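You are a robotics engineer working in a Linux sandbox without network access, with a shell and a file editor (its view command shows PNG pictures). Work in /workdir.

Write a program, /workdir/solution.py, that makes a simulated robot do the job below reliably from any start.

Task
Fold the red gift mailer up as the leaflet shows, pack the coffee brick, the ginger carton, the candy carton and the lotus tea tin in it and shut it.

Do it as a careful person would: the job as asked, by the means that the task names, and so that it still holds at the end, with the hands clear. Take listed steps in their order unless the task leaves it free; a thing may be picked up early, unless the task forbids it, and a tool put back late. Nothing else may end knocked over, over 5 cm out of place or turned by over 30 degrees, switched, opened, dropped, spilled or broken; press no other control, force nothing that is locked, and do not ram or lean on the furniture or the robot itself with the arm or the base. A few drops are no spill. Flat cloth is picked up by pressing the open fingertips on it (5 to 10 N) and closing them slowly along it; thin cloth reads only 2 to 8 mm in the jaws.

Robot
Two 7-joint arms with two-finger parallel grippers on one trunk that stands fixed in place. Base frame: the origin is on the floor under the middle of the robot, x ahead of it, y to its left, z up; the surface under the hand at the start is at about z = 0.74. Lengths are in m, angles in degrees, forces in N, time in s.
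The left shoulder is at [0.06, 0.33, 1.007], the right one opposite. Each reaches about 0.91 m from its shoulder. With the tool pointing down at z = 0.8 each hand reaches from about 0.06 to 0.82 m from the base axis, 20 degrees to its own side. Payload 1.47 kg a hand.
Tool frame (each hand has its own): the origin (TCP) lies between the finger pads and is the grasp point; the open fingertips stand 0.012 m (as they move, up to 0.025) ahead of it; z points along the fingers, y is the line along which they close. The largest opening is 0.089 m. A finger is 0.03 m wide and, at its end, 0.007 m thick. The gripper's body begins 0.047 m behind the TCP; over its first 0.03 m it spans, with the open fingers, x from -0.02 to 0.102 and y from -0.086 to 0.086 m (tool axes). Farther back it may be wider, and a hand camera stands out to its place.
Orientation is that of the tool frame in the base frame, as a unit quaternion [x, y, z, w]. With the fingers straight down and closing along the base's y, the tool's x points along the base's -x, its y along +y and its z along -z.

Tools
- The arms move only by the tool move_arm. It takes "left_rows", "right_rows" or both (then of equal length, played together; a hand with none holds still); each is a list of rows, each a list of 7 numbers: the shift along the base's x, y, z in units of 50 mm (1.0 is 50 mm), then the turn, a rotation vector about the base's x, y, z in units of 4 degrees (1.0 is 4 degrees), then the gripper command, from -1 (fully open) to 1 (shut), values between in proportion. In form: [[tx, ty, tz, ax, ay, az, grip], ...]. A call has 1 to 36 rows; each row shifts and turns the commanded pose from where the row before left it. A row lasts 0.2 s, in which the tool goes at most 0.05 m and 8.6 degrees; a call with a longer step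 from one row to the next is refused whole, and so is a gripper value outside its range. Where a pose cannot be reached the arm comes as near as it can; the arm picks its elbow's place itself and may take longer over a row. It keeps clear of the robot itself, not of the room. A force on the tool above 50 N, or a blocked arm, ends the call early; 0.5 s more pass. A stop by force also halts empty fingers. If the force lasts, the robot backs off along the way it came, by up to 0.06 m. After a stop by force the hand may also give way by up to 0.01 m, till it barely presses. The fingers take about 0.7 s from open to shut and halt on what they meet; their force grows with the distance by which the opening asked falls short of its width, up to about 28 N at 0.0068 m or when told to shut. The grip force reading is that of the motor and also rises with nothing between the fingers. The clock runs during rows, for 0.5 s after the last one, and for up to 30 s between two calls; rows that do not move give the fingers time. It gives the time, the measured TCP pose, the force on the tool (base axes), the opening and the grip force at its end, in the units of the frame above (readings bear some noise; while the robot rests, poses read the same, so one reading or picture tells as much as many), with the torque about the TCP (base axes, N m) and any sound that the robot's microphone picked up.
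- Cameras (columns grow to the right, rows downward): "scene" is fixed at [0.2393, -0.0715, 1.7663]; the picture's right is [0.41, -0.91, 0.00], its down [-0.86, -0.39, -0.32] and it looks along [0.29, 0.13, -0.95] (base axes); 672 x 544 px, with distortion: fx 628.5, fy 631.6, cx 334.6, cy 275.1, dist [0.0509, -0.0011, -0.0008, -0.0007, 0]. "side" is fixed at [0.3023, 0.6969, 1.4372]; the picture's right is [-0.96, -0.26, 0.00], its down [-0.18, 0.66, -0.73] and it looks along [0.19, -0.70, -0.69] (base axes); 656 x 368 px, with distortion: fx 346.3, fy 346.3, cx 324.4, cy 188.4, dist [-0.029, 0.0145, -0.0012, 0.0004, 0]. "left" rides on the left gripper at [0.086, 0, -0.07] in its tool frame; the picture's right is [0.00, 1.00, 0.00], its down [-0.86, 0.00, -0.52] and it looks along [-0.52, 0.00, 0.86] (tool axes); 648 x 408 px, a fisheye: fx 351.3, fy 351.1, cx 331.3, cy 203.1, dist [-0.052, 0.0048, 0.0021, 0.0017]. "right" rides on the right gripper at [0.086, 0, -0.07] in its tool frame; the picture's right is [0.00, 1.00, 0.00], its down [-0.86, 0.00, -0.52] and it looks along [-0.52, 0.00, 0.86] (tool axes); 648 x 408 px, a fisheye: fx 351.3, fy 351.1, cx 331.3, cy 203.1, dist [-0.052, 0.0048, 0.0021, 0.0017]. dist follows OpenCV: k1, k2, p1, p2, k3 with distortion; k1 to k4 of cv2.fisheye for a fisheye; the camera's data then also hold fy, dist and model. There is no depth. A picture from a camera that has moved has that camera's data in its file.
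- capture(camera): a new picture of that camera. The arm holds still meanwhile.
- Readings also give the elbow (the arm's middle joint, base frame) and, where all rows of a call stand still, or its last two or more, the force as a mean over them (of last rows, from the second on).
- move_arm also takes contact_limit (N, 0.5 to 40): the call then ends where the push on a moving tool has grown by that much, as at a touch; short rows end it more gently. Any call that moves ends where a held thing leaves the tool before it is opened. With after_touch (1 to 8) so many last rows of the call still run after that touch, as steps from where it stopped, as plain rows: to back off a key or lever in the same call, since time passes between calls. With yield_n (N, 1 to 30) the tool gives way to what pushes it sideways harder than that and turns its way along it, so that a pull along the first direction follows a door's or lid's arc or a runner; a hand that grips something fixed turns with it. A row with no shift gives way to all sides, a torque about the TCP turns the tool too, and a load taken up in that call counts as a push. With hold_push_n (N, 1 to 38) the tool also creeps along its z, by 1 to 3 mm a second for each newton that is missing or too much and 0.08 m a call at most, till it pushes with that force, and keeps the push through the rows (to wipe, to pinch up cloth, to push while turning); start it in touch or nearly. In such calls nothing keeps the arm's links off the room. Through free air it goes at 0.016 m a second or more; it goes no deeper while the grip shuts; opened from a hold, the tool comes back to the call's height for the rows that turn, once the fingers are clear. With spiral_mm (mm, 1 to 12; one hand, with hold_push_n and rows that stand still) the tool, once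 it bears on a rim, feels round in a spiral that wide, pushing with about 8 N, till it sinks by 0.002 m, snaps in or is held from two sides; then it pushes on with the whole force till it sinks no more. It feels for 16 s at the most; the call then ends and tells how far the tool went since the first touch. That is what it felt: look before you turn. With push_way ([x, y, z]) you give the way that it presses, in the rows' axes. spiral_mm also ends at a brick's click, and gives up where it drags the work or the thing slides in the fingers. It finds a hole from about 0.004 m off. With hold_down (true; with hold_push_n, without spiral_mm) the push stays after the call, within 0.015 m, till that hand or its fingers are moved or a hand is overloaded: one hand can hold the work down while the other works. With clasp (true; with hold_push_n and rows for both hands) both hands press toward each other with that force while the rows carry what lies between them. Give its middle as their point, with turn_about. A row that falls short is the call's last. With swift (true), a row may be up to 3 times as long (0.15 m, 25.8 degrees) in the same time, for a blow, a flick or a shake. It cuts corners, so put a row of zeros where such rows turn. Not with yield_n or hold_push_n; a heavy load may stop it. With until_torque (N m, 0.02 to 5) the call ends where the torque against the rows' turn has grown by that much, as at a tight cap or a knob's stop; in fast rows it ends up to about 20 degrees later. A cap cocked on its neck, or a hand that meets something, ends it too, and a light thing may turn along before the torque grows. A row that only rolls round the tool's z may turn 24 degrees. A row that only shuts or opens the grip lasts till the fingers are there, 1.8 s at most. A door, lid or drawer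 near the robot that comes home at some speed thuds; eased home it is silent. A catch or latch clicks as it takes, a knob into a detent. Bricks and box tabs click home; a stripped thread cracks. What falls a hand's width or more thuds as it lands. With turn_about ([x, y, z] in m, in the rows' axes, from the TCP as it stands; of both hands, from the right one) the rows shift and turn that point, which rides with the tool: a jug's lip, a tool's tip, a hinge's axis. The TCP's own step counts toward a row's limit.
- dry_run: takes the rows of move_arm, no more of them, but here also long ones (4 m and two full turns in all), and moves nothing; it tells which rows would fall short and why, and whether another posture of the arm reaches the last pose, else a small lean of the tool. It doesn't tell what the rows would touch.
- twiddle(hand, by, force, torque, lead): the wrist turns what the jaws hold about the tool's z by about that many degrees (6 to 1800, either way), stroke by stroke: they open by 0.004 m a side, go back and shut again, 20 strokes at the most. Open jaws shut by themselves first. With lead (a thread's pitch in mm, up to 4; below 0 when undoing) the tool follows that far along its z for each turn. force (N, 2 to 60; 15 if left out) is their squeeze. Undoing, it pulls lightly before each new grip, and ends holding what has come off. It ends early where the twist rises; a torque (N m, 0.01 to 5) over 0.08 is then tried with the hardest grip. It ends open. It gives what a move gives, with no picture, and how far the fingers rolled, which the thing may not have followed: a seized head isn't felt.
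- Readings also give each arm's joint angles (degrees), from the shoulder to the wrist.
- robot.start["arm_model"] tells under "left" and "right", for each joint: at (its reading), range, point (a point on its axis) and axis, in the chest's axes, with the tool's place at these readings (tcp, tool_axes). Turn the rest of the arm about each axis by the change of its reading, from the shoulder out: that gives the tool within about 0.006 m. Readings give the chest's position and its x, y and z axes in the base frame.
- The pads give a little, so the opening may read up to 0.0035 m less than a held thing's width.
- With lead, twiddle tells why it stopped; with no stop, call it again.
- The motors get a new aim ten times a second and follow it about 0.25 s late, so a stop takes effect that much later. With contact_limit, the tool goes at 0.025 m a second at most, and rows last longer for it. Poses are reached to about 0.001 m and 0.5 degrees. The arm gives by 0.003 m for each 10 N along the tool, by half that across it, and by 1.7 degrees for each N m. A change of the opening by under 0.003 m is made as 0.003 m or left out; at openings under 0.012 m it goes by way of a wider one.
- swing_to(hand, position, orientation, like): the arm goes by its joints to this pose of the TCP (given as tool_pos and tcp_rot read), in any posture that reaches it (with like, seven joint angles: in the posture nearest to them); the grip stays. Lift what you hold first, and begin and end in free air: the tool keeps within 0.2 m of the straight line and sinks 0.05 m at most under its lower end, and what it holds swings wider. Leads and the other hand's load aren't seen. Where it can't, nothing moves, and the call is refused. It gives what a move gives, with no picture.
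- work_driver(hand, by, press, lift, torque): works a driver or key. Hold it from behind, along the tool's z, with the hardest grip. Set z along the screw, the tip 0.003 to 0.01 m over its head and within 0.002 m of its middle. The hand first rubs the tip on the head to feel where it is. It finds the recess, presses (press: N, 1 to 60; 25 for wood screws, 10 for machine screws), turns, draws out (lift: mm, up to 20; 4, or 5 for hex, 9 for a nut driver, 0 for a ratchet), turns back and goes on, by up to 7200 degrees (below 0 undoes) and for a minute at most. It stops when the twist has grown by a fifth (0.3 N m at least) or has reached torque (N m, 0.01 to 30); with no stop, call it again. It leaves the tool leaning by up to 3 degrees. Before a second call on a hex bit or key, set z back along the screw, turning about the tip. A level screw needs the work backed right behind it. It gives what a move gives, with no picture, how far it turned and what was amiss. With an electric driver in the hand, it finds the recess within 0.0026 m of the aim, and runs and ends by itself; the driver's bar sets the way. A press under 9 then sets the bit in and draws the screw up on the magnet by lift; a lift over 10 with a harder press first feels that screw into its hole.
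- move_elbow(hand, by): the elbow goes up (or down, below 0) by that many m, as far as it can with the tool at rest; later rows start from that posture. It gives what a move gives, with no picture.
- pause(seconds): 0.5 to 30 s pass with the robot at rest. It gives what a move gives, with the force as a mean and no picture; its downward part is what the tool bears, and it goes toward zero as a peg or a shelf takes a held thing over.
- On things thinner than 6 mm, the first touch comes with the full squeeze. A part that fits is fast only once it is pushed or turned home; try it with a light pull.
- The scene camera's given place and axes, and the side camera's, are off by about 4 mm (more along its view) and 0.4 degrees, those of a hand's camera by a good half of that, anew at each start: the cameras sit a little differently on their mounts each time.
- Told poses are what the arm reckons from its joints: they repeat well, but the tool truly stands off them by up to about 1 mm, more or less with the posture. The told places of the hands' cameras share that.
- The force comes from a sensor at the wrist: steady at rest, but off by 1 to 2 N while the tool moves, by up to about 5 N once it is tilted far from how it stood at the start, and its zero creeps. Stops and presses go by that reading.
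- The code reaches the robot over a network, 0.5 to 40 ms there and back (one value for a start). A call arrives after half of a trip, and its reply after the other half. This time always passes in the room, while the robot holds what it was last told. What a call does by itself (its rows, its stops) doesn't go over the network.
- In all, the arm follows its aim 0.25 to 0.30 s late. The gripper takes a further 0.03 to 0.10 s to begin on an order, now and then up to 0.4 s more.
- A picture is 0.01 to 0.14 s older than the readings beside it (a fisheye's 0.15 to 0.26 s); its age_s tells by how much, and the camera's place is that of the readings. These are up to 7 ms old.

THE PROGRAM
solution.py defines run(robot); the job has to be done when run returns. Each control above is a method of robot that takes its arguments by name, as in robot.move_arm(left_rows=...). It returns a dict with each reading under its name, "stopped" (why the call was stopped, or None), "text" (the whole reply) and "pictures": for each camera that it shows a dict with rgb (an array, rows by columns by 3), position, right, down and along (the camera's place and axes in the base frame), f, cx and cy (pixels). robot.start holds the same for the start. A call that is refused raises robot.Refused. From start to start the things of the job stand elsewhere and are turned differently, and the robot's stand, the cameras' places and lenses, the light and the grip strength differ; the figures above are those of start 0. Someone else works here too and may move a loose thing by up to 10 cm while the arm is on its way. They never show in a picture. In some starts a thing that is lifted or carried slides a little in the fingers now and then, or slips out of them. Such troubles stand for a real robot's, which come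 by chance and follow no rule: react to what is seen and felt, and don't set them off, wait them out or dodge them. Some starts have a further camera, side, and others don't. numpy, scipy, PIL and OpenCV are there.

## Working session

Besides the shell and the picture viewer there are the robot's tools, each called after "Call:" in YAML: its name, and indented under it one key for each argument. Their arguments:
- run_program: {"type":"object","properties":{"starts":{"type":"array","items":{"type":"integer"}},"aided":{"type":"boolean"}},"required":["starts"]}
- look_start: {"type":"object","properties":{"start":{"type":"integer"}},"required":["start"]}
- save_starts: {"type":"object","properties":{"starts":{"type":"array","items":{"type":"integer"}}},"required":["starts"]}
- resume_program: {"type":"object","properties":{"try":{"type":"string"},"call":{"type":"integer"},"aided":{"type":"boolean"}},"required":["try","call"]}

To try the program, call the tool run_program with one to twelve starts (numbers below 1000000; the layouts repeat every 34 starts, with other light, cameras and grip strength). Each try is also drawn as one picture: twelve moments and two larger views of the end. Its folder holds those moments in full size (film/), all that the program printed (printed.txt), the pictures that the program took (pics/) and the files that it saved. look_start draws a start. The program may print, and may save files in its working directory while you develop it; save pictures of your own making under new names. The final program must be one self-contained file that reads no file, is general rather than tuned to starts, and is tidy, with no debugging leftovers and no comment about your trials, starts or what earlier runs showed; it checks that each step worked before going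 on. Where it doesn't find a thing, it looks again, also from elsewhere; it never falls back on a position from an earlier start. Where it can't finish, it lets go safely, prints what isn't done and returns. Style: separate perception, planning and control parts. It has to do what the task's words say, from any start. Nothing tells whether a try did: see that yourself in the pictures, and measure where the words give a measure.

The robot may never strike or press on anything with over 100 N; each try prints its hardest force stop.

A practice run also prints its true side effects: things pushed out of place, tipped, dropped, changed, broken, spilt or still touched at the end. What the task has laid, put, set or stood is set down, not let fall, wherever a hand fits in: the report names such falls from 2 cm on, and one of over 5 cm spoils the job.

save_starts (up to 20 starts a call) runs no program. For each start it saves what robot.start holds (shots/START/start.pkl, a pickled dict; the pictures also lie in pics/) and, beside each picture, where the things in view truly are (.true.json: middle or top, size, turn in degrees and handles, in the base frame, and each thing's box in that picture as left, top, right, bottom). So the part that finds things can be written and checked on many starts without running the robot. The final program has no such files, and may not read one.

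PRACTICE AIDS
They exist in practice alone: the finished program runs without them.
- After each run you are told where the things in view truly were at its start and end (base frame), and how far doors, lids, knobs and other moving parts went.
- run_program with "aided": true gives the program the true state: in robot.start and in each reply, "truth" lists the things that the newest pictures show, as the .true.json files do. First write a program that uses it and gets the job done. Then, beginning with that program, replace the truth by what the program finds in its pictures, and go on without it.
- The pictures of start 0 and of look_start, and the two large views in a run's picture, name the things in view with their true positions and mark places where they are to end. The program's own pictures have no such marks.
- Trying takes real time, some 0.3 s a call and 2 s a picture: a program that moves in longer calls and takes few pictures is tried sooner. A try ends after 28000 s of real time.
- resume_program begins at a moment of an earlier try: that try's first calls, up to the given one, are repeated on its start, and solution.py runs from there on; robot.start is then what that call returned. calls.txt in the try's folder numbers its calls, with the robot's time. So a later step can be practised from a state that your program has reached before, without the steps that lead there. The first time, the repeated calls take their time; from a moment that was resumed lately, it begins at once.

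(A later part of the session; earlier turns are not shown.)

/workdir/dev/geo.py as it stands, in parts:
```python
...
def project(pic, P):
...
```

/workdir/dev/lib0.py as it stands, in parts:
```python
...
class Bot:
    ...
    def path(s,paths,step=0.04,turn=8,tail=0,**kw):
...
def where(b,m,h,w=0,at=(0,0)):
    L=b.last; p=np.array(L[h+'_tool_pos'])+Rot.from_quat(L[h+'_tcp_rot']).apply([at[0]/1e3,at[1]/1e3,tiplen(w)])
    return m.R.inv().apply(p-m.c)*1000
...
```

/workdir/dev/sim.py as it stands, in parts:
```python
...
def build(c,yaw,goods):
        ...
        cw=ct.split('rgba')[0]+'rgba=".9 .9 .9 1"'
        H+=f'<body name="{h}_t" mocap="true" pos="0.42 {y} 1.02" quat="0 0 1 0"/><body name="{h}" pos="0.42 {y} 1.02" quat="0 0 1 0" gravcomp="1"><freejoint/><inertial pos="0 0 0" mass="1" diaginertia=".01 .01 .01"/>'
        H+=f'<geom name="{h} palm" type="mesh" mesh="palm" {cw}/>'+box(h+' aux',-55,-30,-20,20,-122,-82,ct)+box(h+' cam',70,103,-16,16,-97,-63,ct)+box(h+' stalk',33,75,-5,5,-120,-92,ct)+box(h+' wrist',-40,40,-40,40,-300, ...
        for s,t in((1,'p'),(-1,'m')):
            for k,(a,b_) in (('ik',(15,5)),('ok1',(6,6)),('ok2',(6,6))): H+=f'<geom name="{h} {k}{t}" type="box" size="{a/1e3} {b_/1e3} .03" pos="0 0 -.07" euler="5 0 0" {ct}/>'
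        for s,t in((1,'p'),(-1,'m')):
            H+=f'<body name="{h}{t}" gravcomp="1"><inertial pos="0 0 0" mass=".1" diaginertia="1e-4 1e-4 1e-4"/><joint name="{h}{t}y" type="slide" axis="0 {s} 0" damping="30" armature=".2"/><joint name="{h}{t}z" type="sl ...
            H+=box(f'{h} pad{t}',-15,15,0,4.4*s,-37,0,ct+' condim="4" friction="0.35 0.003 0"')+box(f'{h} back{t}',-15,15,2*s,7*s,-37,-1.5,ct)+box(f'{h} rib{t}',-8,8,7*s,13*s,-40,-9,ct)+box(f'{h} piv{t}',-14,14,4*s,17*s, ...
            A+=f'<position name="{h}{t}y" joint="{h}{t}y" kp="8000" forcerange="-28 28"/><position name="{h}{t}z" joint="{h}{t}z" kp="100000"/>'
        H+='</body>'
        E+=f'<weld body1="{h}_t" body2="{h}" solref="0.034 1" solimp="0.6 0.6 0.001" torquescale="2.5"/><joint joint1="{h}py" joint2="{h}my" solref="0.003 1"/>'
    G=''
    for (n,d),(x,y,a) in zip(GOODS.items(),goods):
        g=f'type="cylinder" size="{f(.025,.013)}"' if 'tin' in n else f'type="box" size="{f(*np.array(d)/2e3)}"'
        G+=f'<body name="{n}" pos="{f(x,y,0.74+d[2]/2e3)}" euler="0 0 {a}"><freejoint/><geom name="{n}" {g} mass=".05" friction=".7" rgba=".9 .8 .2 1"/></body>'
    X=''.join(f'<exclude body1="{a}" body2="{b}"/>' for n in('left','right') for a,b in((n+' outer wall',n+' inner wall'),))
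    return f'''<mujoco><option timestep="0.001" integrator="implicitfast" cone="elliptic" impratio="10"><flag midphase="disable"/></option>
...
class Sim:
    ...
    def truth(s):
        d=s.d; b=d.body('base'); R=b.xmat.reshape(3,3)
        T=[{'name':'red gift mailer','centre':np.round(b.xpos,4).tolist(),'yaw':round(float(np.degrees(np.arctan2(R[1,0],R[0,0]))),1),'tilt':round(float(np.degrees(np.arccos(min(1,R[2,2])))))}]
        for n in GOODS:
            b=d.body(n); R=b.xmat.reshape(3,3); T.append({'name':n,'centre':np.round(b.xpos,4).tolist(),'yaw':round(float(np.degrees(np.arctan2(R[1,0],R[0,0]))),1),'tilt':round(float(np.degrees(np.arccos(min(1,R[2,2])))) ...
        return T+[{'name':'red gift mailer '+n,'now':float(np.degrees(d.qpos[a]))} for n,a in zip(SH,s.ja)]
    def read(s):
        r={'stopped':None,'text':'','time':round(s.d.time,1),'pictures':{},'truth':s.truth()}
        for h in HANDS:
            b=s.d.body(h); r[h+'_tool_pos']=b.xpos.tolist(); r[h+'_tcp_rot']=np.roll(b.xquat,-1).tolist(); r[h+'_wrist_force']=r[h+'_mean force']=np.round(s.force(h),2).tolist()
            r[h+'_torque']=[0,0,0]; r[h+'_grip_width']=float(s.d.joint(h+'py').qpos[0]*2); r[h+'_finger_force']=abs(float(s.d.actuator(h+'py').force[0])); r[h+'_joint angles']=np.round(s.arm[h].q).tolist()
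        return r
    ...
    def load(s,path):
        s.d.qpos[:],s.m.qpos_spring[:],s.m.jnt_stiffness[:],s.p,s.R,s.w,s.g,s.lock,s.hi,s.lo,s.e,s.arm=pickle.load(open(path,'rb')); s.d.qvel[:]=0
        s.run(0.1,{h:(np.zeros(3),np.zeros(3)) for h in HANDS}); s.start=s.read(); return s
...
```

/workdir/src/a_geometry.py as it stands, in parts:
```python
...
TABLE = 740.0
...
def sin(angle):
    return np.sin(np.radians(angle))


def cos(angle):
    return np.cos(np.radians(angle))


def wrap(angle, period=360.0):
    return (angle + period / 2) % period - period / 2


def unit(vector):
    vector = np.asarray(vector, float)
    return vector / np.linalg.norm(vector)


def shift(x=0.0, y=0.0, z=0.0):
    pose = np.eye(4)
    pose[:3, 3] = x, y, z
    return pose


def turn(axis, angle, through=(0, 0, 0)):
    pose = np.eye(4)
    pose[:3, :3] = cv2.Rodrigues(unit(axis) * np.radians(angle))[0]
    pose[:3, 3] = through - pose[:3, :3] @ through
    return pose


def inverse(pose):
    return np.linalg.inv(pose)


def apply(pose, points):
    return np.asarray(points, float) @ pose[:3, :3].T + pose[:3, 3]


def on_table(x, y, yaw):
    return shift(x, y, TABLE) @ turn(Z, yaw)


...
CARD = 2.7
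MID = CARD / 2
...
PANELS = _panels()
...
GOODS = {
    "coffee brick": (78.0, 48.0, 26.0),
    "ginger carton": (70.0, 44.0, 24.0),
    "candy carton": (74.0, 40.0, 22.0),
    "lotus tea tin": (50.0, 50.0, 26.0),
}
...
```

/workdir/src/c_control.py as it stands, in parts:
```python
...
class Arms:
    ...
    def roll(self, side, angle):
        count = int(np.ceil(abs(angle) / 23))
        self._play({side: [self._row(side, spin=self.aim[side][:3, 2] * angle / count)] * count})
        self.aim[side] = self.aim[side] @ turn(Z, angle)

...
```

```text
truly, parts that move: red gift mailer left inner wall turns from 90 (shut) to 0 (open) degrees: 0 at the start, 0 to 0 on the way, 0 at the end; red gift mailer left wall top turns from 90 (shut) to 0 (open) degrees: 0 at the start, 0 to 0 on the way, 0 at the end; red gift mailer left front ear turns from 90 (shut) to 0 (open) degrees: -0 at the start, -0 to -0 on the way, -0 at the end; red gift mailer left outer wall turns from 90 (shut) to 0 (open) degrees: -0 at the start, -0 to -0 on the way, -0 at the end; red gift mailer right inner wall turns from 90 (shut) to 0 (open) degrees: 0 at the start, 0 to 0 on the way, 0 at the end; red gift mailer right front ear turns from 90 (shut) to 0 (open) degrees: -0 at the start, -0 to -0 on the way, -0 at the end; red gift mailer right wall top turns from 90 (shut) to 0 (open) degrees: 0 at the start, 0 to 0 on the way, 0 at the end; red gift mailer left back ear turns from 90 (shut) to 0 (open) degrees: 0 at the start, 0 to 0 on the way, 0 at the end
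high 3.5 98 -37 -60 100 -26 107 -140 | 79 -24 -54 102 -14 101 -152
inward 6.5 87 -26 -76 112 2 70 -80 | 68 -9 -67 111 20 73 -94
low 10.4 114 -41 -75 115 -40 80 -165 | 106 -26 -74 117 -26 72 -175

start 33: the program ran to its end; ended at 10 s after 11 calls; force stops 0; side effects: none; picture: runs/052_start33/film.png
truly, at the start (base frame, m): red gift mailer middle [0.534, 0.026, 0.741], turned 160.0 degrees; coffee brick middle [0.464, 0.255, 0.753], turned -177.0 degrees; red gift mailer inside top [0.532, 0.022, 0.743], turned 160.0 degrees; ginger carton middle [0.567, 0.392, 0.752], turned 93.0 degrees; candy carton middle [0.563, -0.299, 0.751], turned -89.0 degrees; lotus tea tin middle [0.52, -0.408, 0.753], turned -31.0 degrees; red gift mailer right front ear middle [0.445, 0.152, 0.741], turned to -0.0 degrees (shut 90.0, open 0.0); red gift mailer right outer wall middle [0.409, 0.071, 0.741], turned to -0.0 degrees (shut 90.0, open 0.0); red gift mailer right wall top middle [0.378, 0.082, 0.741], turned to -0.0 degrees (shut 90.0, open 0.0); red gift mailer right inner wall middle [0.347, 0.093, 0.741], turned to -0.0 degrees (shut 90.0, open 0.0); red gift mailer front wall middle [0.564, 0.11, 0.741], turned to 0.0 degrees (shut 90.0, open 0.0); red gift mailer right back ear middle [0.384, -0.015, 0.741], turned to 0.0 degrees (shut 90.0, open 0.0); red gift mailer tuck flap middle [0.444, -0.222, 0.741], turned to -0.0 degrees (shut 90.0, open 0.0); red gift mailer lid middle [0.473, -0.142, 0.741], turned to -0.0 degrees (shut 90.0, open 0.0); red gift mailer back wall middle [0.503, -0.059, 0.741], turned to -0.0 degrees (shut 90.0, open 0.0); red gift mailer left lid wing middle [0.58, -0.182, 0.741], turned to 0.0 degrees (shut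 90.0, open 0.0)
truly, at the end (base frame, m): red gift mailer middle [0.534, 0.026, 0.741], turned 160.0 degrees; coffee brick middle [0.464, 0.255, 0.753], turned -177.0 degrees; red gift mailer inside top [0.532, 0.022, 0.743], turned 160.0 degrees; ginger carton middle [0.567, 0.392, 0.752], turned 93.0 degrees; candy carton middle [0.563, -0.299, 0.751], turned -89.0 degrees; lotus tea tin middle [0.52, -0.408, 0.753], turned -31.0 degrees; red gift mailer lid middle [0.473, -0.142, 0.741], turned to -0.0 degrees (shut 90.0, open 0.0); red gift mailer right front ear middle [0.445, 0.152, 0.741], turned to -0.0 degrees (shut 90.0, open 0.0); red gift mailer tuck flap middle [0.444, -0.222, 0.741], turned to -0.0 degrees (shut 90.0, open 0.0); red gift mailer left lid wing middle [0.58, -0.182, 0.741], turned to 0.0 degrees (shut 90.0, open 0.0); red gift mailer front wall middle [0.564, 0.11, 0.741], turned to 0.0 degrees (shut 90.0, open 0.0); red gift mailer back wall middle [0.503, -0.059, 0.741], turned to -0.0 degrees (shut 90.0, open 0.0); red gift mailer right outer wall middle [0.409, 0.071, 0.741], turned to -0.0 degrees (shut 90.0, open 0.0); red gift mailer right lid wing middle [0.366, -0.105, 0.741], turned to 0.0 degrees (shut 90.0, open 0.0); red gift mailer right wall top middle [0.378, 0.082, 0.741], turned to -0.0 degrees (shut 90.0, open 0.0); red gift mailer right inner wall middle [0.347, 0.093, 0.741], turned to -0.0 degrees (shut 90.0, open 0.0)
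truly, parts that move: red gift mailer right front ear turns from 90 (shut) to 0 (open) degrees: -0 at the start, -0 to -0 on the way, -0 at the end; red gift mailer right outer wall turns from 90 (shut) to 0 (open) degrees: -0 at the start, -0 to -0 on the way, -0 at the end; red gift mailer right wall top turns from 90 (shut) to 0 (open) degrees: -0 at the start, -0 to -0 on the way, -0 at the end; red gift mailer right inner wall turns from 90 (shut) to 0 (open) degrees: -0 at the start, -0 to -0 on the way, -0 at the end; red gift mailer front wall turns from 90 (shut) to 0 (open) degrees: 0 at the start, 0 to 0 on the way, 0 at the end; red gift mailer right back ear turns from 90 (shut) to 0 (open) degrees: 0 at the start, 0 to 0 on the way, 0 at the end; red gift mailer tuck flap turns from 90 (shut) to 0 (open) degrees: -0 at the start, -0 to -0 on the way, -0 at the end; red gift mailer lid turns from 90 (shut) to 0 (open) degrees: -0 at the start, -0 to -0 on the way, -0 at the end
high 3.0 97 -38 -59 100 -26 107 -140 | 97 -38 -59 101 -26 107 -140
inward 6.0 86 -26 -76 112 2 69 -80 | 86 -26 -76 112 2 70 -80
low 10.0 114 -40 -75 115 -39 80 -165 | 114 -40 -75 116 -40 80 -165
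```

```bash
cd /workdir; ls runs | tail -13; ls runs/052*
```

```text
051_start0
052_start12
052_start15
052_start16
052_start17
052_start19
052_start2
052_start21
052_start22
052_start25
052_start3
052_start31
052_start33
runs/052_start12:
calls.txt
film
film.png
pics
printed.txt
solution.py
survey.pkl

runs/052_start15:
calls.txt
film
film.png
pics
printed.txt
solution.py
survey.pkl

runs/052_start16:
calls.txt
film
film.png
pics
printed.txt
solution.py
survey.pkl

runs/052_start17:
calls.txt
film
film.png
pics
printed.txt
solution.py
survey.pkl

runs/052_start19:
calls.txt
film
film.png
pics
printed.txt
solution.py
survey.pkl

runs/052_start2:
calls.txt
film
film.png
pics
printed.txt
solution.py
survey.pkl

runs/052_start21:
calls.txt
film
film.png
pics
printed.txt
solution.py
survey.pkl

runs/052_start22:
calls.txt
film
film.png
pics
printed.txt
solution.py
survey.pkl

runs/052_start25:
calls.txt
film
film.png
pics
printed.txt
solution.py
survey.pkl

runs/052_start3:
calls.txt
film
film.png
pics
printed.txt
solution.py
survey.pkl

runs/052_start31:
calls.txt
film
film.png
pics
printed.txt
solution.py
survey.pkl

runs/052_start33:
calls.txt
film
film.png
pics
printed.txt
solution.py
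survey.pkl
```

```bash
cd /workdir; cat > dev/sv.py <<'EOF'
import pickle,glob,numpy as np,cv2
STARTS=[2,3,12,15,16,17,19,21,22,25,31,33]
def survey(s): return pickle.load(open(f'/workdir/runs/052_start{s}/survey.pkl','rb'))
def sheet(ims,cols,path='view/c.png',size=None):
    ims=[cv2.resize(i,size,interpolation=cv2.INTER_AREA) if size else i for i in ims]; ims+=[ims[0]*0]*(-len(ims)%cols)
    cv2.imwrite(path,np.vstack([np.hstack(ims[i:i+cols]) for i in range(0,len(ims),cols)])[...,::-1])
EOF
python - <<'EOF'
import sys; sys.path.insert(0,'dev'); from sv import *
sheet([v['pic']['rgb'] for s in (12,17) for v in survey(s) if v['cam']!='scene'],4,size=(400,252))
EOF
```

```text
(no output)
```

View /workdir/view/c.png

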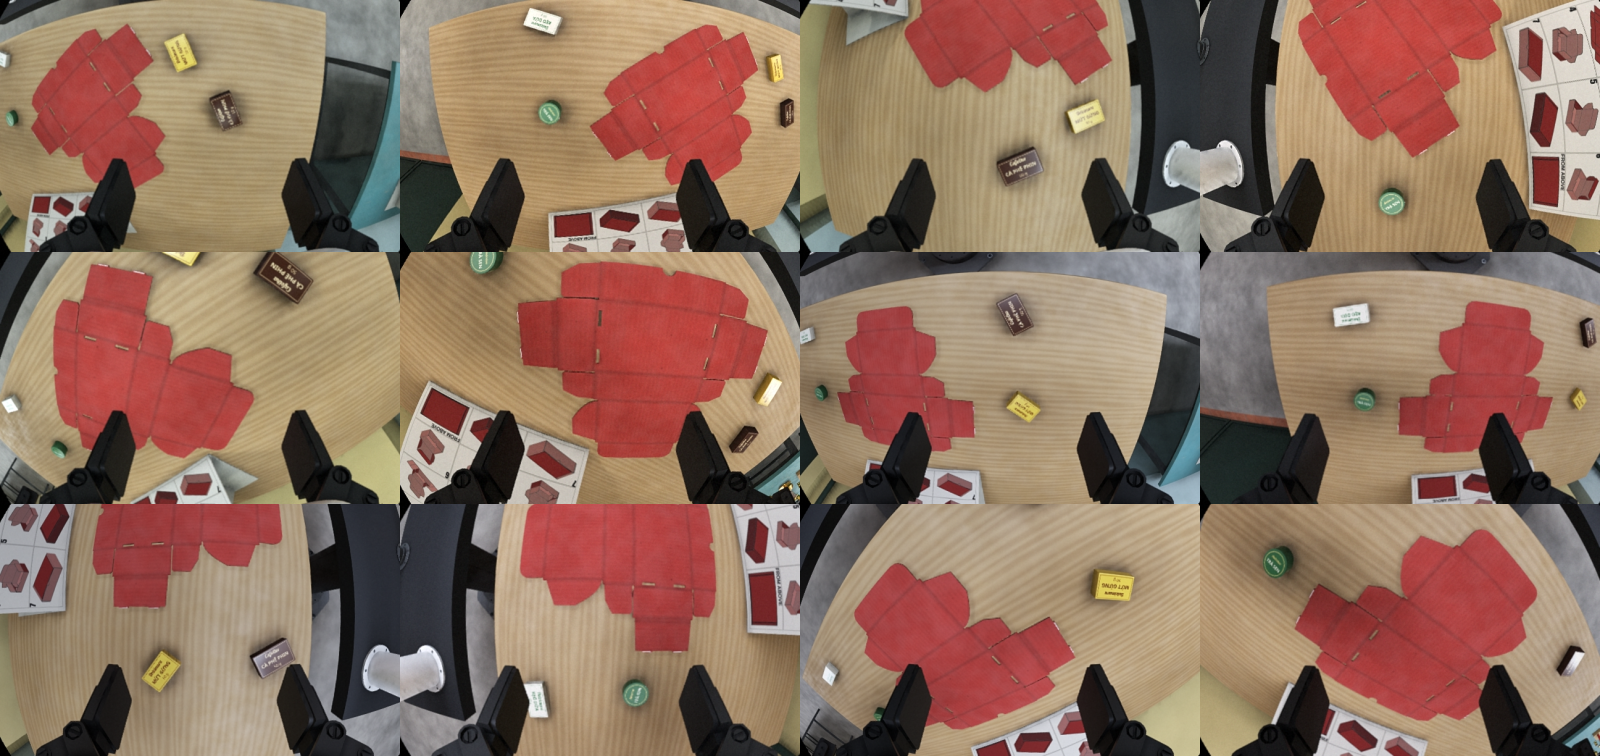

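```bash
cd /workdir; cat > /tmp/c1.py <<'EOF'
import sys; sys.path.insert(0,'dev'); from sv import *; import geo
np.set_printoptions(precision=2,suppress=True,linewidth=200)
G={}; exec(open('src/a_geometry.py').read(),G); globals().update(G)
canvas=np.full((700,1400,3),255,np.uint8); col={'table':(150,150,150),'red':(255,0,0),'coffee brick':(0,0,0),'ginger carton':(230,180,0),'candy carton':(0,0,255),'lotus tea tin':(0,170,0)}
meds=[]
def pts(p,P):
    uv=geo.project(p,P/1000).round().astype(int); h,w=p['rgb'].shape[:2]
    ok=(uv[:,0]>20)&(uv[:,0]<w-20)&(uv[:,1]>0)&(uv[:,1]<h*0.62); uv=uv[ok]
    im=np.log(cv2.GaussianBlur(p['rgb'].astype(np.float32),(0,0),1.0)+4)[uv[:,1],uv[:,0]]
    return np.stack([im[:,0]-im[:,1],im[:,2]-im[:,1],im.mean(1)],1)
rng=np.random.default_rng(0)
data=[(v['pic'],geo.truth(s)) for s in STARTS for v in survey(s) if v['cam']!='scene']+[(geo.load(s)['pictures'][c],geo.truth(s)) for s in range(36) for c in('left','right')]
for p,T in data:
    m=T['red gift mailer']; box=on_table(m['centre'][0]*1e3,m['centre'][1]*1e3,m['yaw'])
    P=np.c_[rng.uniform(420,700,3000),rng.uniform(-550,550,3000),np.full(3000,740)]
    q=apply(inverse(box),P); ok=np.hypot(q[:,0],q[:,1]-45)>265
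    for n in GOODS: ok&=np.hypot(*(P[:,:2]-np.array(T[n]['centre'][:2])*1e3).T)>70
    t=pts(p,P[ok])
    if len(t)<50: continue
    med=np.median(t,0); meds.append(med); S={'table':t[:60]}
    S['red']=pts(p,apply(box,np.c_[rng.uniform(-85,85,60),rng.uniform(-50,230,60),np.full(60,2.7)]))
    for n,(a,b,h) in GOODS.items():
        f=on_table(T[n]['centre'][0]*1e3,T[n]['centre'][1]*1e3,T[n]['yaw']); S[n]=pts(p,apply(f,np.c_[rng.uniform(-a,a,30)*.33,rng.uniform(-b,b,30)*.33,np.full(30,h)]))
    for n,v in S.items():
        for a,b,l in v-med:
            cv2.circle(canvas,(int(250+a*300),int(350-b*300)),1,col[n],-1); cv2.circle(canvas,(int(950+a*300),int(250-l*200)),1,col[n],-1)
for k in np.arange(-.5,1.3,.25):
    for x0 in(250,950): cv2.putText(canvas,'%.2f'%k,(int(x0+k*300)-12,690),0,.4,(0,0,0),1); cv2.line(canvas,(int(x0+k*300),670),(int(x0+k*300),678),(0,0,0))
for k in np.arange(-1,1.1,.25): cv2.putText(canvas,'%.2f'%k,(0,int(350-k*300)+4),0,.4,(0,0,0),1)
for k in np.arange(-2,1.1,.5): cv2.putText(canvas,'%.2f'%k,(700,int(250-k*200)+4),0,.4,(0,0,0),1)
sheet([canvas],1); meds=np.array(meds); print(np.percentile(meds,[0,5,50,95,100],axis=0))
EOF
python /tmp/c1.py
```

```text
[[ 0.08 -0.41  4.59]
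 [ 0.1  -0.39  4.76]
 [ 0.17 -0.3   4.94]
 [ 0.25 -0.23  5.1 ]
 [ 0.28 -0.17  5.23]]
```

View /workdir/view/c.png

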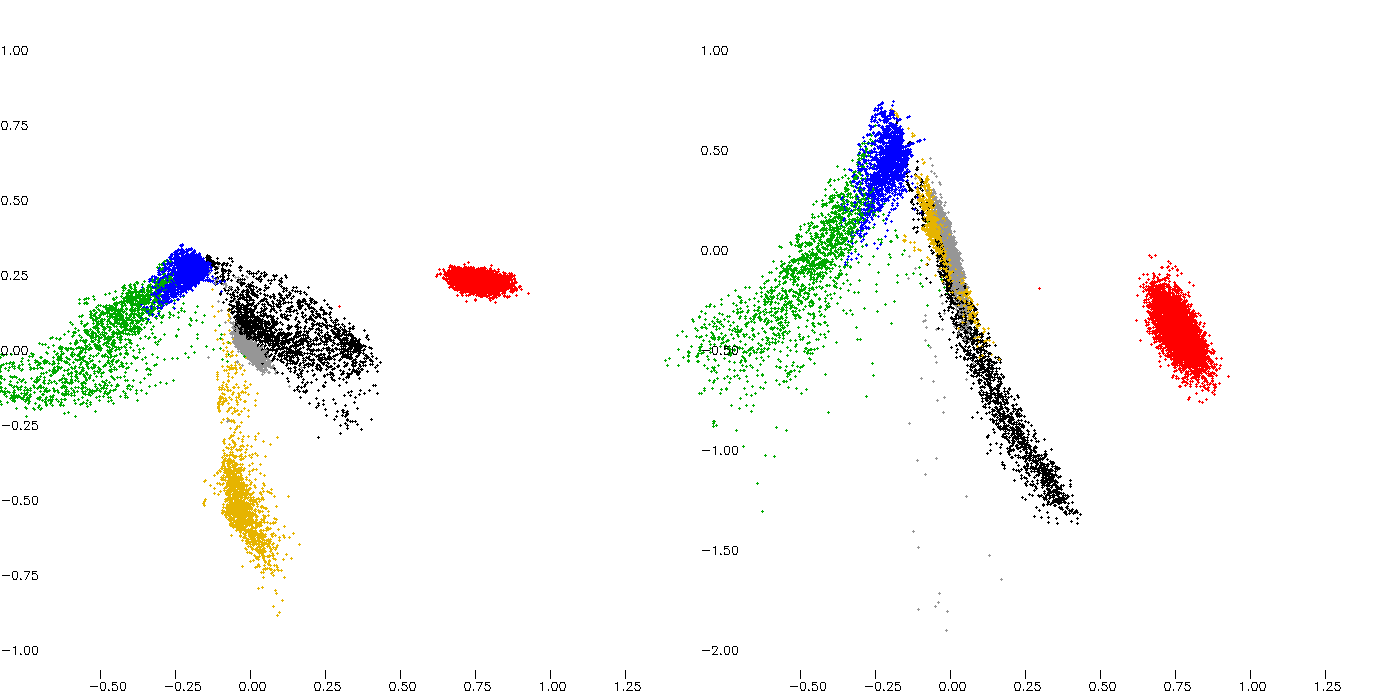

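```bash
cd /workdir; cat > src/b_vision.py <<'EOF'


# ======================================================================================
# Perception
# ======================================================================================

def ramp(values, low, high):
    return np.clip((values - low) / (high - low), 0, 1).astype(np.float32)


class View:
    """One picture, with its colours taken relative to the table's wood."""

    def __init__(self, camera, picture):
        self.camera, self.lens = camera, picture
        self.told = shift(*np.multiply(picture["position"], 1000))
        self.told[:3, :3] = np.array([picture["right"], picture["down"], picture["along"]]).T
        self.pose = self.told
        rgb = cv2.GaussianBlur(picture["rgb"].astype(np.float32), (0, 0), 0.9) + 4
        log = np.log(rgb)
        colour = np.dstack([log[..., 0] - log[..., 1], log[..., 2] - log[..., 1], log.mean(2)])
        wood = self._wood_colour(colour)
        warm, blue, light = np.moveaxis(colour - wood, 2, 0)
        unlike = np.hypot((warm + blue) / 0.09, (warm - blue + 0.25 * np.minimum(light, 0)) / 0.2)
        self.wood = ramp(unlike, 1.5, 0.8) * ramp(light, -1.1, -0.7)
        self.red = ramp(warm, 0.3, 0.5) * ramp(warm + blue, 0.45, 0.65)
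        self.redness = np.maximum(rgb[..., 0] - rgb[..., 1] * np.exp(wood[0]), 0).astype(np.float32)
        self.black = ramp(light, -1.0, -1.3) * ramp(warm, 0.08, -0.02) * ramp(blue, 0.05, 0.15)
        self.like = {
            "coffee brick": ramp(warm, -0.2, -0.1) * ramp(blue, -0.25, -0.15) * ramp(light, 0.1, -0.2)
            * (1 - self.wood) * (1 - self.red) * (1 - self.black),
            "ginger carton": ramp(warm + blue, -0.15, -0.3) * ramp(warm, -0.25, -0.15),
            "candy carton": ramp(blue, 0.1, 0.18) * ramp(warm, -0.05, -0.12) * ramp(warm, -0.38, -0.28) * ramp(light, -0.3, 0.1),
            "lotus tea tin": ramp(warm, -0.27, -0.38) * ramp(light, -1.8, -1.4),
        }

    @staticmethod
    def _wood_colour(colour):
        samples = colour[::4, ::4].reshape(-1, 3)
        middle = np.array([0.18, -0.3, 4.9])
        for reach in (0.16, 0.1, 0.06):
            near = samples[(np.abs(samples - middle) < (reach, reach, 0.8)).all(1)]
            middle = np.median(near, 0) if len(near) > 200 else middle
        return middle

    def pixels(self, points, pose=None):
        local = apply(inverse(self.pose if pose is None else pose), points)
        k = self.lens["dist"]
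        if self.lens["model"] == "fisheye":
            radius = np.maximum(np.hypot(local[..., 0], local[..., 1]), 1e-9)
            angle = np.arctan2(radius, local[..., 2])
            scale = angle * np.polyval([k[3], k[2], k[1], k[0], 1], np.minimum(angle, 1.5) ** 2) / radius
            u, v = local[..., 0] * scale, local[..., 1] * scale
        else:
            a, b = local[..., 0] / local[..., 2], local[..., 1] / local[..., 2]
            square = a * a + b * b
            scale = np.polyval([k[4], k[1], k[0], 1], square)
            u = a * scale + 2 * k[2] * a * b + k[3] * (square + 2 * a * a)
            v = b * scale + k[2] * (square + 2 * b * b) + 2 * k[3] * a * b
        return np.stack([self.lens["f"] * u + self.lens["cx"], self.lens["fy"] * v + self.lens["cy"]], -1)

    def at(self, layer, points):
        return read(layer, self.pixels(points))


def read(layer, pixels):
    """A layer's values at these pixels; 0 outside the picture."""
    return ndimage.map_coordinates(layer, [pixels[..., 1], pixels[..., 0]], order=1, mode="constant")


def dotted(corners, spacing):
    """Points along a closed polygon, and the side's direction at each."""
    points, tangents = [], []
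    for start, end in zip(corners, np.roll(corners, -1, 0)):
        count = max(1, round(np.linalg.norm(end - start) / spacing))
        points += [start + (end - start) * (index + 0.5) / count for index in range(count)]
        tangents += [unit(end - start)] * count
    return np.array(points), np.array(tangents)


class Face:
    """A flat face of a thing, as points along its rim and across it, in the frame of the part that bears it."""

    def __init__(self, part, corners, normal):
        corners = np.array(corners, float)
        self.part, self.normal = part, np.array(normal, float)
        self.rim, tangents = dotted(corners, 6.0)
        self.outward = np.cross(tangents, self.normal)
        self.outward *= np.sign(np.sum(self.outward * (self.rim - corners.mean(0))))
        self.border = np.concatenate([np.linspace(a, b, 6, endpoint=False) for a, b in zip(corners, np.roll(corners, -1, 0))])
        spokes = dotted(corners, 25.0)[0] - corners.mean(0)
        self.spots = corners.mean(0) + np.concatenate([0.85 * spokes, 0.45 * spokes[::2]])


MAILER_FACES = [Face(panel, [(x, y, z) for x, y in outline], way * Z)
                for panel, (*_, outline) in PANELS.items() for z, way in ((0, -1), (CARD, 1))]


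def faces_of(name):
    length, width, height = GOODS[name]
    if name == "lotus tea tin":
        plan = [(length / 2 * cos(a), length / 2 * sin(a)) for a in range(0, 360, 15)]
    else:
        plan = [(x * length / 2, y * width / 2) for x, y in ((1, 1), (-1, 1), (-1, -1), (1, -1))]
    sides = [Face(name, [(*a, 0), (*b, 0), (*b, height), (*a, height)], unit((b[1] - a[1], a[0] - b[0], 0)))
             for a, b in zip(plan, plan[1:] + plan[:1])]
    return sides + [Face(name, [(x, y, height) for x, y in plan], Z)]


GOODS_FACES = {name: faces_of(name) for name in GOODS}


def mailer_parts(box, angles):
    parts = {}
    for panel, (parent, point, axis, _) in PANELS.items():
        angle = angles.get(panel, 0.0)
        base = parts.get(parent, box)
        parts[panel] = base @ turn(axis, angle, np.array([*point, MID])) if angle else base
    return parts


def outline_in(view, faces, parts):
    """The rim points that lie on a thing's outline in a picture: their parts, places, pixels and outward directions."""
    facing = [face for face in faces
              if apply(inverse(parts[face.part]), view.pose[:3, 3]) @ face.normal > face.rim[0] @ face.normal]
    covered = np.zeros(view.wood.shape, np.uint8)
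    for face in facing:
        cv2.fillPoly(covered, [np.round(8 * view.pixels(apply(parts[face.part], face.border))).astype(np.int32)], 1, shift=3)
    names = [face.part for face in facing for _ in face.rim]
    local = np.concatenate([face.rim for face in facing])
    pixels, beyond, ahead = (
        view.pixels(np.concatenate([apply(parts[face.part], face.rim + nudge(face)) for face in facing]))
        for nudge in (lambda face: 0, lambda face: face.outward, lambda face: np.cross(face.normal, face.outward)))
    normals = (ahead - pixels)[:, ::-1] * (1, -1)
    normals *= np.sign(np.sum(normals * (beyond - pixels), 1, keepdims=True)) / (np.linalg.norm(normals, axis=1, keepdims=True) + 1e-9)
    sideways = normals[:, ::-1] * (1, -1)
    keep = read(covered.astype(np.float32), pixels - 3 * normals) > 0.5
    for out, along in ((2, 0), (7, 0), (4, 3), (4, -3)):
        keep &= read(covered.astype(np.float32), pixels + out * normals + along * sideways) < 0.5
    return [name for name, kept in zip(names, keep) if kept], local[keep], pixels[keep], normals[keep]


def edge_offsets(view, level, inside, pixels, normals, reach):
    """How far along each normal the thing truly ends against the table; NaN where that isn't seen."""
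    offsets = np.arange(-reach - 8, reach + 8.5, 0.5)
    lines = pixels[:, None] + offsets[:, None] * normals[:, None]
    profile = read(level, lines)
    fall = -ndimage.gaussian_filter1d(profile, 1.5, axis=1, order=1)
    within, without = np.roll(read(inside, lines), 6, 1), np.roll(read(view.wood, lines), -12, 1)
    merit = fall * (within > 0.5) * (without > 0.5) * (np.abs(offsets) <= reach) / (1 + (offsets / reach) ** 2)
    best, rows = merit.argmax(1).clip(1, len(offsets) - 2), np.arange(len(pixels))
    before, peak, after = (fall[rows, best + step] for step in (-1, 0, 1))
    found = (merit[rows, best] > 0) & (peak >= np.maximum(before, after)) & (peak > 0.05 * profile[rows, (best - 6).clip(0)])
    return np.where(found, offsets[best] + 0.25 * (after - before) / np.maximum(2 * peak - before - after, 1e-9), np.nan)


def mounted(view, error):
    """A camera's pose when it sits off its told place by a shift and a turn."""
    pose = shift(*error[:3])
    pose[:3, :3] = cv2.Rodrigues(np.radians(error[3:]))[0]
    return view.told @ pose


class Fit:
    """Adjusts the figures that place a thing until its outline lies on the edges in the pictures.

    With mounts, the cameras' errors are found along with them.
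    """

    def __init__(self, views, faces, layers, place, guess, spread, reaches=(14, 8, 4, 3), mounts=None):
        self.views, self.place, self.count = views, place, len(guess)
        self.cameras = list(mounts or ())
        prior = np.concatenate([guess] + [np.zeros(6) for _ in self.cameras])
        spread = np.concatenate([spread] + [MOUNT_SPREAD[camera] for camera in self.cameras])
        figures = np.concatenate([guess] + [mounts[camera] for camera in self.cameras])
        for reach in reaches:
            self._match(figures, faces, layers, reach)
            figures = self._solve(figures, prior, spread, max(0.7, reach / 5))
        misses = np.abs(self._misses(figures))
        self.values, self.mounts = figures[:self.count], self._mounts(figures)
        self.support = int(np.sum(misses < 1.5))
        self.share = self.support / max(1, len(misses))

    def _mounts(self, figures):
        return dict(zip(self.cameras, figures[self.count:].reshape(-1, 6)))

    def _match(self, figures, faces, layers, reach):
        parts, mounts, self.matches = self.place(figures[:self.count]), self._mounts(figures), []
        for view in self.views:
            if mounts:
                view.pose = mounted(view, mounts[view.camera])
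            names, local, pixels, normals = outline_in(view, faces, parts)
            offsets = edge_offsets(view, *layers(view), pixels, normals, reach)
            seen = np.isfinite(offsets)
            index = np.array([list(parts).index(name) for name in names], int)
            self.matches.append((view, index[seen], local[seen], (pixels + offsets[:, None] * normals)[seen], normals[seen]))

    def _misses(self, figures):
        poses, mounts, misses = np.array(list(self.place(figures[:self.count]).values())), self._mounts(figures), []
        for view, index, local, targets, normals in self.matches:
            points = np.einsum("nij,nj->ni", poses[index, :3, :3], local) + poses[index, :3, 3]
            pixels = view.pixels(points, mounted(view, mounts[view.camera]) if mounts else None)
            misses.append(np.sum((pixels - targets) * normals, 1))
        return np.concatenate(misses)

    def _solve(self, figures, prior, spread, scale):
        misses = self._misses(figures)
        slopes = np.stack([(self._misses(figures + 0.01 * step) - misses) / 0.01 for step in np.eye(len(figures))], 1)
        change = np.zeros(len(figures))
        for loosening in (4, 3, 2, 1, 1, 1):
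            weights = EDGE_WEIGHT / (1 + ((misses + slopes @ change) / (scale * loosening)) ** 2) ** 2
            stiffness = slopes.T @ (slopes * weights[:, None]) + np.diag(spread ** -2.0)
            change = -np.linalg.solve(stiffness, slopes.T @ (weights * misses) + (figures - prior) / spread ** 2)
        self.doubt = np.sqrt(np.diag(np.linalg.inv(stiffness)))
        return figures + change


EDGE_WEIGHT = 0.25
MOUNT_SPREAD = {"left": [2.5] * 3 + [0.25] * 3, "right": [2.5] * 3 + [0.25] * 3, "scene": [4, 4, 8] + [0.4] * 3}


def red_layers(view):
    return view.redness, view.red


def cover(views, layer, points):
    """How well points lie on what a layer marks rather than on bare table, summed over the last axis but one."""
    return sum(view.at(layer(view) - view.wood, points).sum(-1) for view in views)


def best_place(views, layer, spots, places):
    """Of the places (x, y, yaw) on the table, the one at which a thing's spots are best covered."""
    places = np.asarray(places, float)
    c, s = cos(places[:, 2:]), sin(places[:, 2:])
    points = np.stack([places[:, :1] + c * spots[:, 0] - s * spots[:, 1], places[:, 1:2] + s * spots[:, 0] + c * spots[:, 1],
                       np.broadcast_to(TABLE + spots[:, 2], (len(places), len(spots)))], -1)
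    return places[np.argmax(cover(views, layer, points))]


def around(place, reach, step, swing, swing_step):
    shifts, turns = np.arange(-reach, reach + 1e-6, step), np.arange(-swing, swing + 1e-6, swing_step)
    return np.stack(np.meshgrid(shifts, shifts, turns), -1).reshape(-1, 3) + place


CELL = 5.0
GRID = np.stack(np.meshgrid(np.arange(150, 1150, CELL), np.arange(-850, 850, CELL), [TABLE], indexing="ij"), -1)[:, :, 0]


def mailer_spots(angles):
    parts = mailer_parts(np.eye(4), angles)
    return np.concatenate([apply(parts[face.part], face.spots) for face in MAILER_FACES[1::2]])


def search_blank(views):
    """Roughly where the flat blank lies, wherever that is."""
    votes = sum(view.at(view.red - view.wood, GRID) for view in views)
    middle = GRID[np.unravel_index(np.argmax(ndimage.gaussian_filter(np.clip(votes, -1, 1), 70 / CELL)), votes.shape)]
    places = [around((*(middle + apply(turn(Z, yaw), (0, -50, 0)))[:2], yaw), 40, 20, 0, 1) for yaw in range(-180, 180, 8)]
    spots = mailer_spots({})[::2]
    place = best_place(views, lambda view: view.red, spots, np.concatenate(places))
    return best_place(views, lambda view: view.red, spots, around(place, 16, 4, 6, 2))
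EOF
cat > dev/vv.py <<'EOF'
import sys,glob,time; sys.path.insert(0,'/workdir/dev'); from sv import *; import geo
np.set_printoptions(precision=2,suppress=True,linewidth=200)
exec(''.join(open(f).read() for f in sorted(glob.glob('/workdir/src/[ab]*.py'))))
def drawfit(fit,k=1.0):
    out=[]; ms=fit._misses(np.concatenate([fit.values]+[fit.mounts[c] for c in fit.cameras])); i=0
    for view,index,local,t,n in fit.matches:
        im=cv2.resize(view.lens['rgb'],None,fx=k,fy=k,interpolation=cv2.INTER_CUBIC)
        for p,nn in zip(t,n):
            m=ms[i]; i+=1; q=(p+.5)*k-.5; cv2.circle(im,tuple(q.round().astype(int).tolist()),1,(0,255,0) if abs(m)<1.5 else (0,0,255),-1)
        out.append(im)
    return out
EOF
cat > /tmp/v1.py <<'EOF'
exec(open('dev/vv.py').read())
for s in STARTS:
    t0=time.time(); S=survey(s); V=[View(v['cam'],v['pic']) for v in S]; m=geo.truth(s)['red gift mailer']; tr=np.array([m['centre'][0]*1e3,m['centre'][1]*1e3,m['yaw']]); t1=time.time()
    g=search_blank(V[:3]); t2=time.time()
    pl=lambda f: mailer_parts(on_table(*f),{})
    f0=Fit(V[:2],MAILER_FACES,red_layers,pl,g,[20,20,10]); t3=time.time()
    f=Fit(V,MAILER_FACES,red_layers,pl,f0.values,[20,20,10],mounts={c:np.zeros(6) for c in MOUNT_SPREAD})
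    print(s,wrap(g-tr),wrap(f0.values-tr),wrap(f.values-tr),f.support,round(f.share,2),f.doubt[:3],'t %.1f %.1f %.1f %.1f'%(t1-t0,t2-t1,t3-t2,time.time()-t3)); print('     ',*f.mounts.values())
sheet([cv2.resize(i,(648,408)) for i in drawfit(f)][:4],2)
EOF
python /tmp/v1.py
```

```text
2 [-3.36  1.27  0.  ] [-1.89 -0.79 -0.37] [ 0.23  1.45 -0.13] 857 1.0 [0.26 0.32 0.1 ] t 0.1 0.1 0.0 0.2
      [ 1.8  -0.05 -1.38 -0.18  0.07 -0.13] [ 4.33  2.28  1.54 -0.14  0.03 -0.25] [ 0.6  -0.03 -3.17  0.04  0.12 -0.01]
3 [-2.84 -5.54 -1.  ] [-7.69  0.22 -0.02] [-0.45 -1.51 -0.28] 808 1.0 [0.33 0.36 0.13] t 0.1 0.1 0.0 0.2
      [ 1.07  1.95  1.77 -0.22  0.19  0.05] [-1.31  0.52  1.42 -0.32  0.01  0.25] [ 0.75  1.45  1.66 -0.26  0.12 -0.08]
12 [-3.4   4.22  0.  ] [ 0.42  3.13 -0.19] [-0.6   0.01 -0.74] 1062 1.0 [0.23 0.23 0.08] t 0.1 0.1 0.0 0.2
      [-1.98  0.9  -1.16 -0.11 -0.17  0.37] [ 2.1   1.3   4.59 -0.25  0.22  0.27] [ 3.39 -1.53 11.49 -0.02  0.68  0.12]
15 [-2.61 -1.45  0.  ] [-2.9   0.97  0.06] [-0.    2.1   0.41] 973 1.0 [0.3  0.31 0.11] t 0.1 0.1 0.0 0.2
      [ 0.53  1.01  1.54 -0.04 -0.   -0.28] [ 2.65  1.16 -1.26 -0.15  0.12 -0.  ] [ 0.97 -0.96  6.15  0.15  0.07 -0.07]
16 [ 1.49 -0.88 -1.  ] [ 1.33 -1.77  0.08] [-0.51  0.09  0.21] 1080 1.0 [0.31 0.23 0.12] t 0.1 0.1 0.0 0.2
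      [ 0.78  0.07 -1.5   0.16  0.11  0.01] [ 4.16 -0.65 -0.9   0.07  0.07 -0.09] [-0.35  0.94 -2.92 -0.16 -0.06 -0.03]
17 [-1.03 -3.26 -1.  ] [-0.92 -3.28 -0.23] [ 0.06 -0.65 -0.44] 1065 1.0 [0.23 0.32 0.08] t 0.1 0.1 0.0 0.2
      [0.95 0.95 0.01 0.06 0.06 0.03] [ 0.71  0.78  2.29 -0.08  0.31  0.06] [-0.65  0.34 -0.91 -0.07 -0.19  0.05]
19 [-3.4   4.09 -1.  ] [-0.2  -4.01  0.04] [-1.49  0.08 -0.02] 664 1.0 [0.41 0.31 0.12] t 0.1 0.1 0.0 0.2
      [ 0.47  1.56 -3.19 -0.07 -0.05 -0.11] [ 4.05  0.78  2.17  0.04  0.08 -0.09] [0. 0. 0. 0. 0. 0.]
21 [0.27 2.77 0.  ] [-2.29  1.64  0.  ] [-0.52 -0.04 -0.07] 934 1.0 [0.26 0.32 0.09] t 0.1 0.1 0.0 0.2
      [-1.27 -0.42 -1.06 -0.02  0.02 -0.08] [-1.2   2.85 -3.36 -0.02 -0.02  0.19] [ 1.37  2.77  2.56 -0.52  0.38  0.1 ]
22 [-3.73 -0.97  0.  ] [-1.52  0.06  0.29] [ 0.53 -0.15 -0.03] 963 1.0 [0.36 0.28 0.1 ] t 0.1 0.1 0.0 0.2
      [-1.13  1.25 -1.48 -0.09  0.02  0.1 ] [-0.52  1.5  -3.47 -0.24 -0.11  0.09] [-2.28 -0.01 -0.56 -0.06 -0.31  0.41]
25 [-2.34  0.68  0.  ] [-0.8  -0.26 -0.26] [-0.82 -1.17  0.06] 941 1.0 [0.38 0.29 0.11] t 0.1 0.1 0.0 0.2
      [-1.36 -0.92 -0.46 -0.18 -0.2   0.02] [ 0.71  0.01  0.41 -0.   -0.03 -0.16] [ 1.7  -1.62 -2.02  0.4   0.27 -0.37]
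31 [ 0.27 -0.23 -1.  ] [-0.69 -3.88 -0.54] [ 0.48 -1.27 -0.28] 967 1.0 [0.24 0.27 0.08] t 0.1 0.1 0.0 0.2
      [ 2.8  -1.08  1.4  -0.07  0.02 -0.25] [ 1.33  1.22  2.95 -0.03 -0.02  0.07] [ 0.3   0.54  0.53 -0.2   0.12  0.28]
33 [ 0.34 -1.32  0.  ] [-1.55 -1.82  0.06] [-0.24 -1.05 -0.04] 846 1.0 [0.37 0.29 0.11] t 0.1 0.1 0.0 0.2
      [-0.04  0.29 -0.12 -0.15  0.12  0.07] [-1.   -1.79  0.47  0.03  0.07  0.23] [ 0.25 -0.09  2.84  0.03  0.1   0.24]
```

View /workdir/view/c.png

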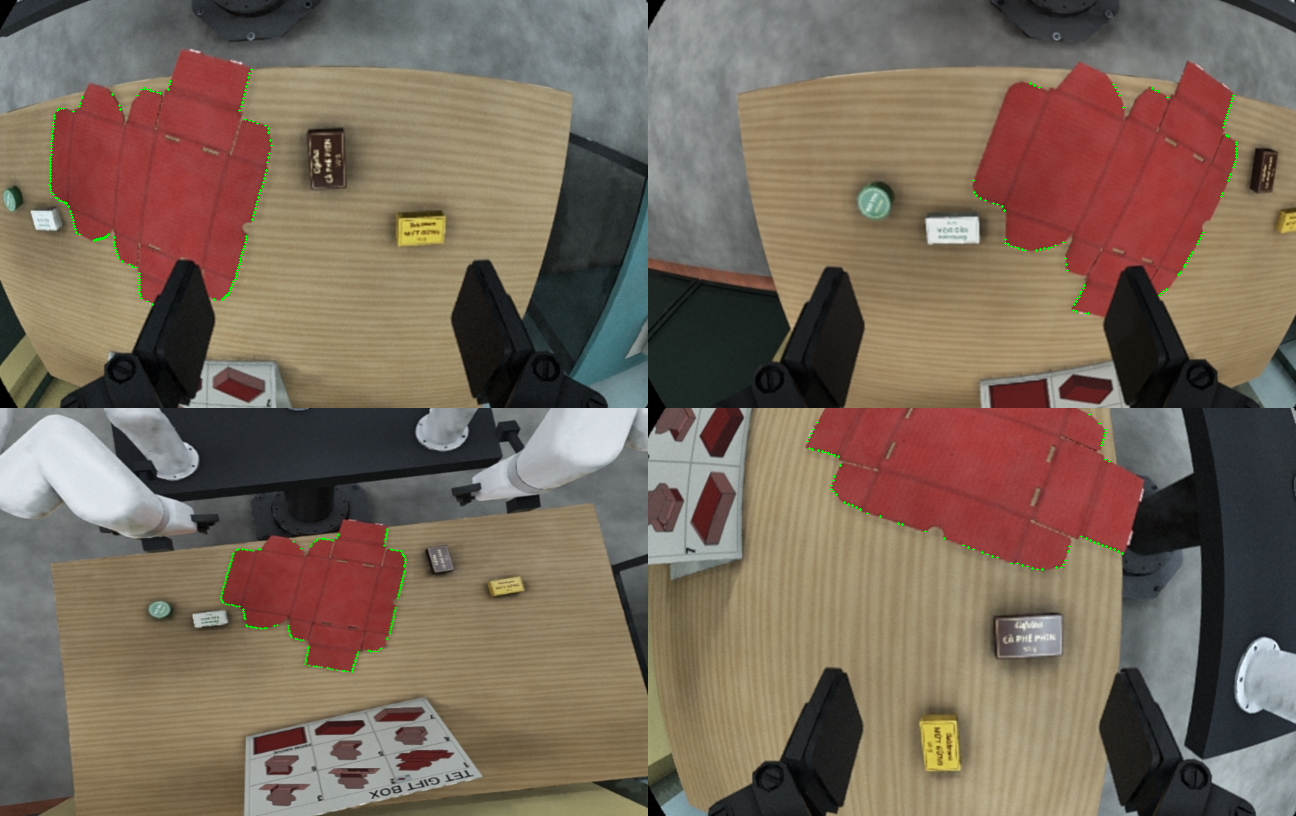

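```bash
cd /workdir; cat > /tmp/v2.py <<'EOF'
exec(open('dev/vv.py').read())
def masks(v):
    o=np.zeros(v.wood.shape+(3,))
    for m,c in((v.wood,(120,120,120)),(v.red,(255,0,0)),(v.black,(0,0,120)),(v.like['coffee brick'],(200,0,200)),(v.like['ginger carton'],(255,255,0)),(v.like['candy carton'],(255,255,255)),(v.like['lotus tea tin'],(0,255,0))): o+=m[...,None]*c
    return o.clip(0,255).astype(np.uint8)
ims=[]
for s,i in((33,1),(19,2),(12,3),(17,6),(22,0),(25,2)):
    d=survey(s)[i]; v=View(d['cam'],d['pic']); ims+=[d['pic']['rgb'],masks(v)]
sheet(ims,4,size=(360,228))
EOF
python /tmp/v2.py
```

```text
(no output)
```

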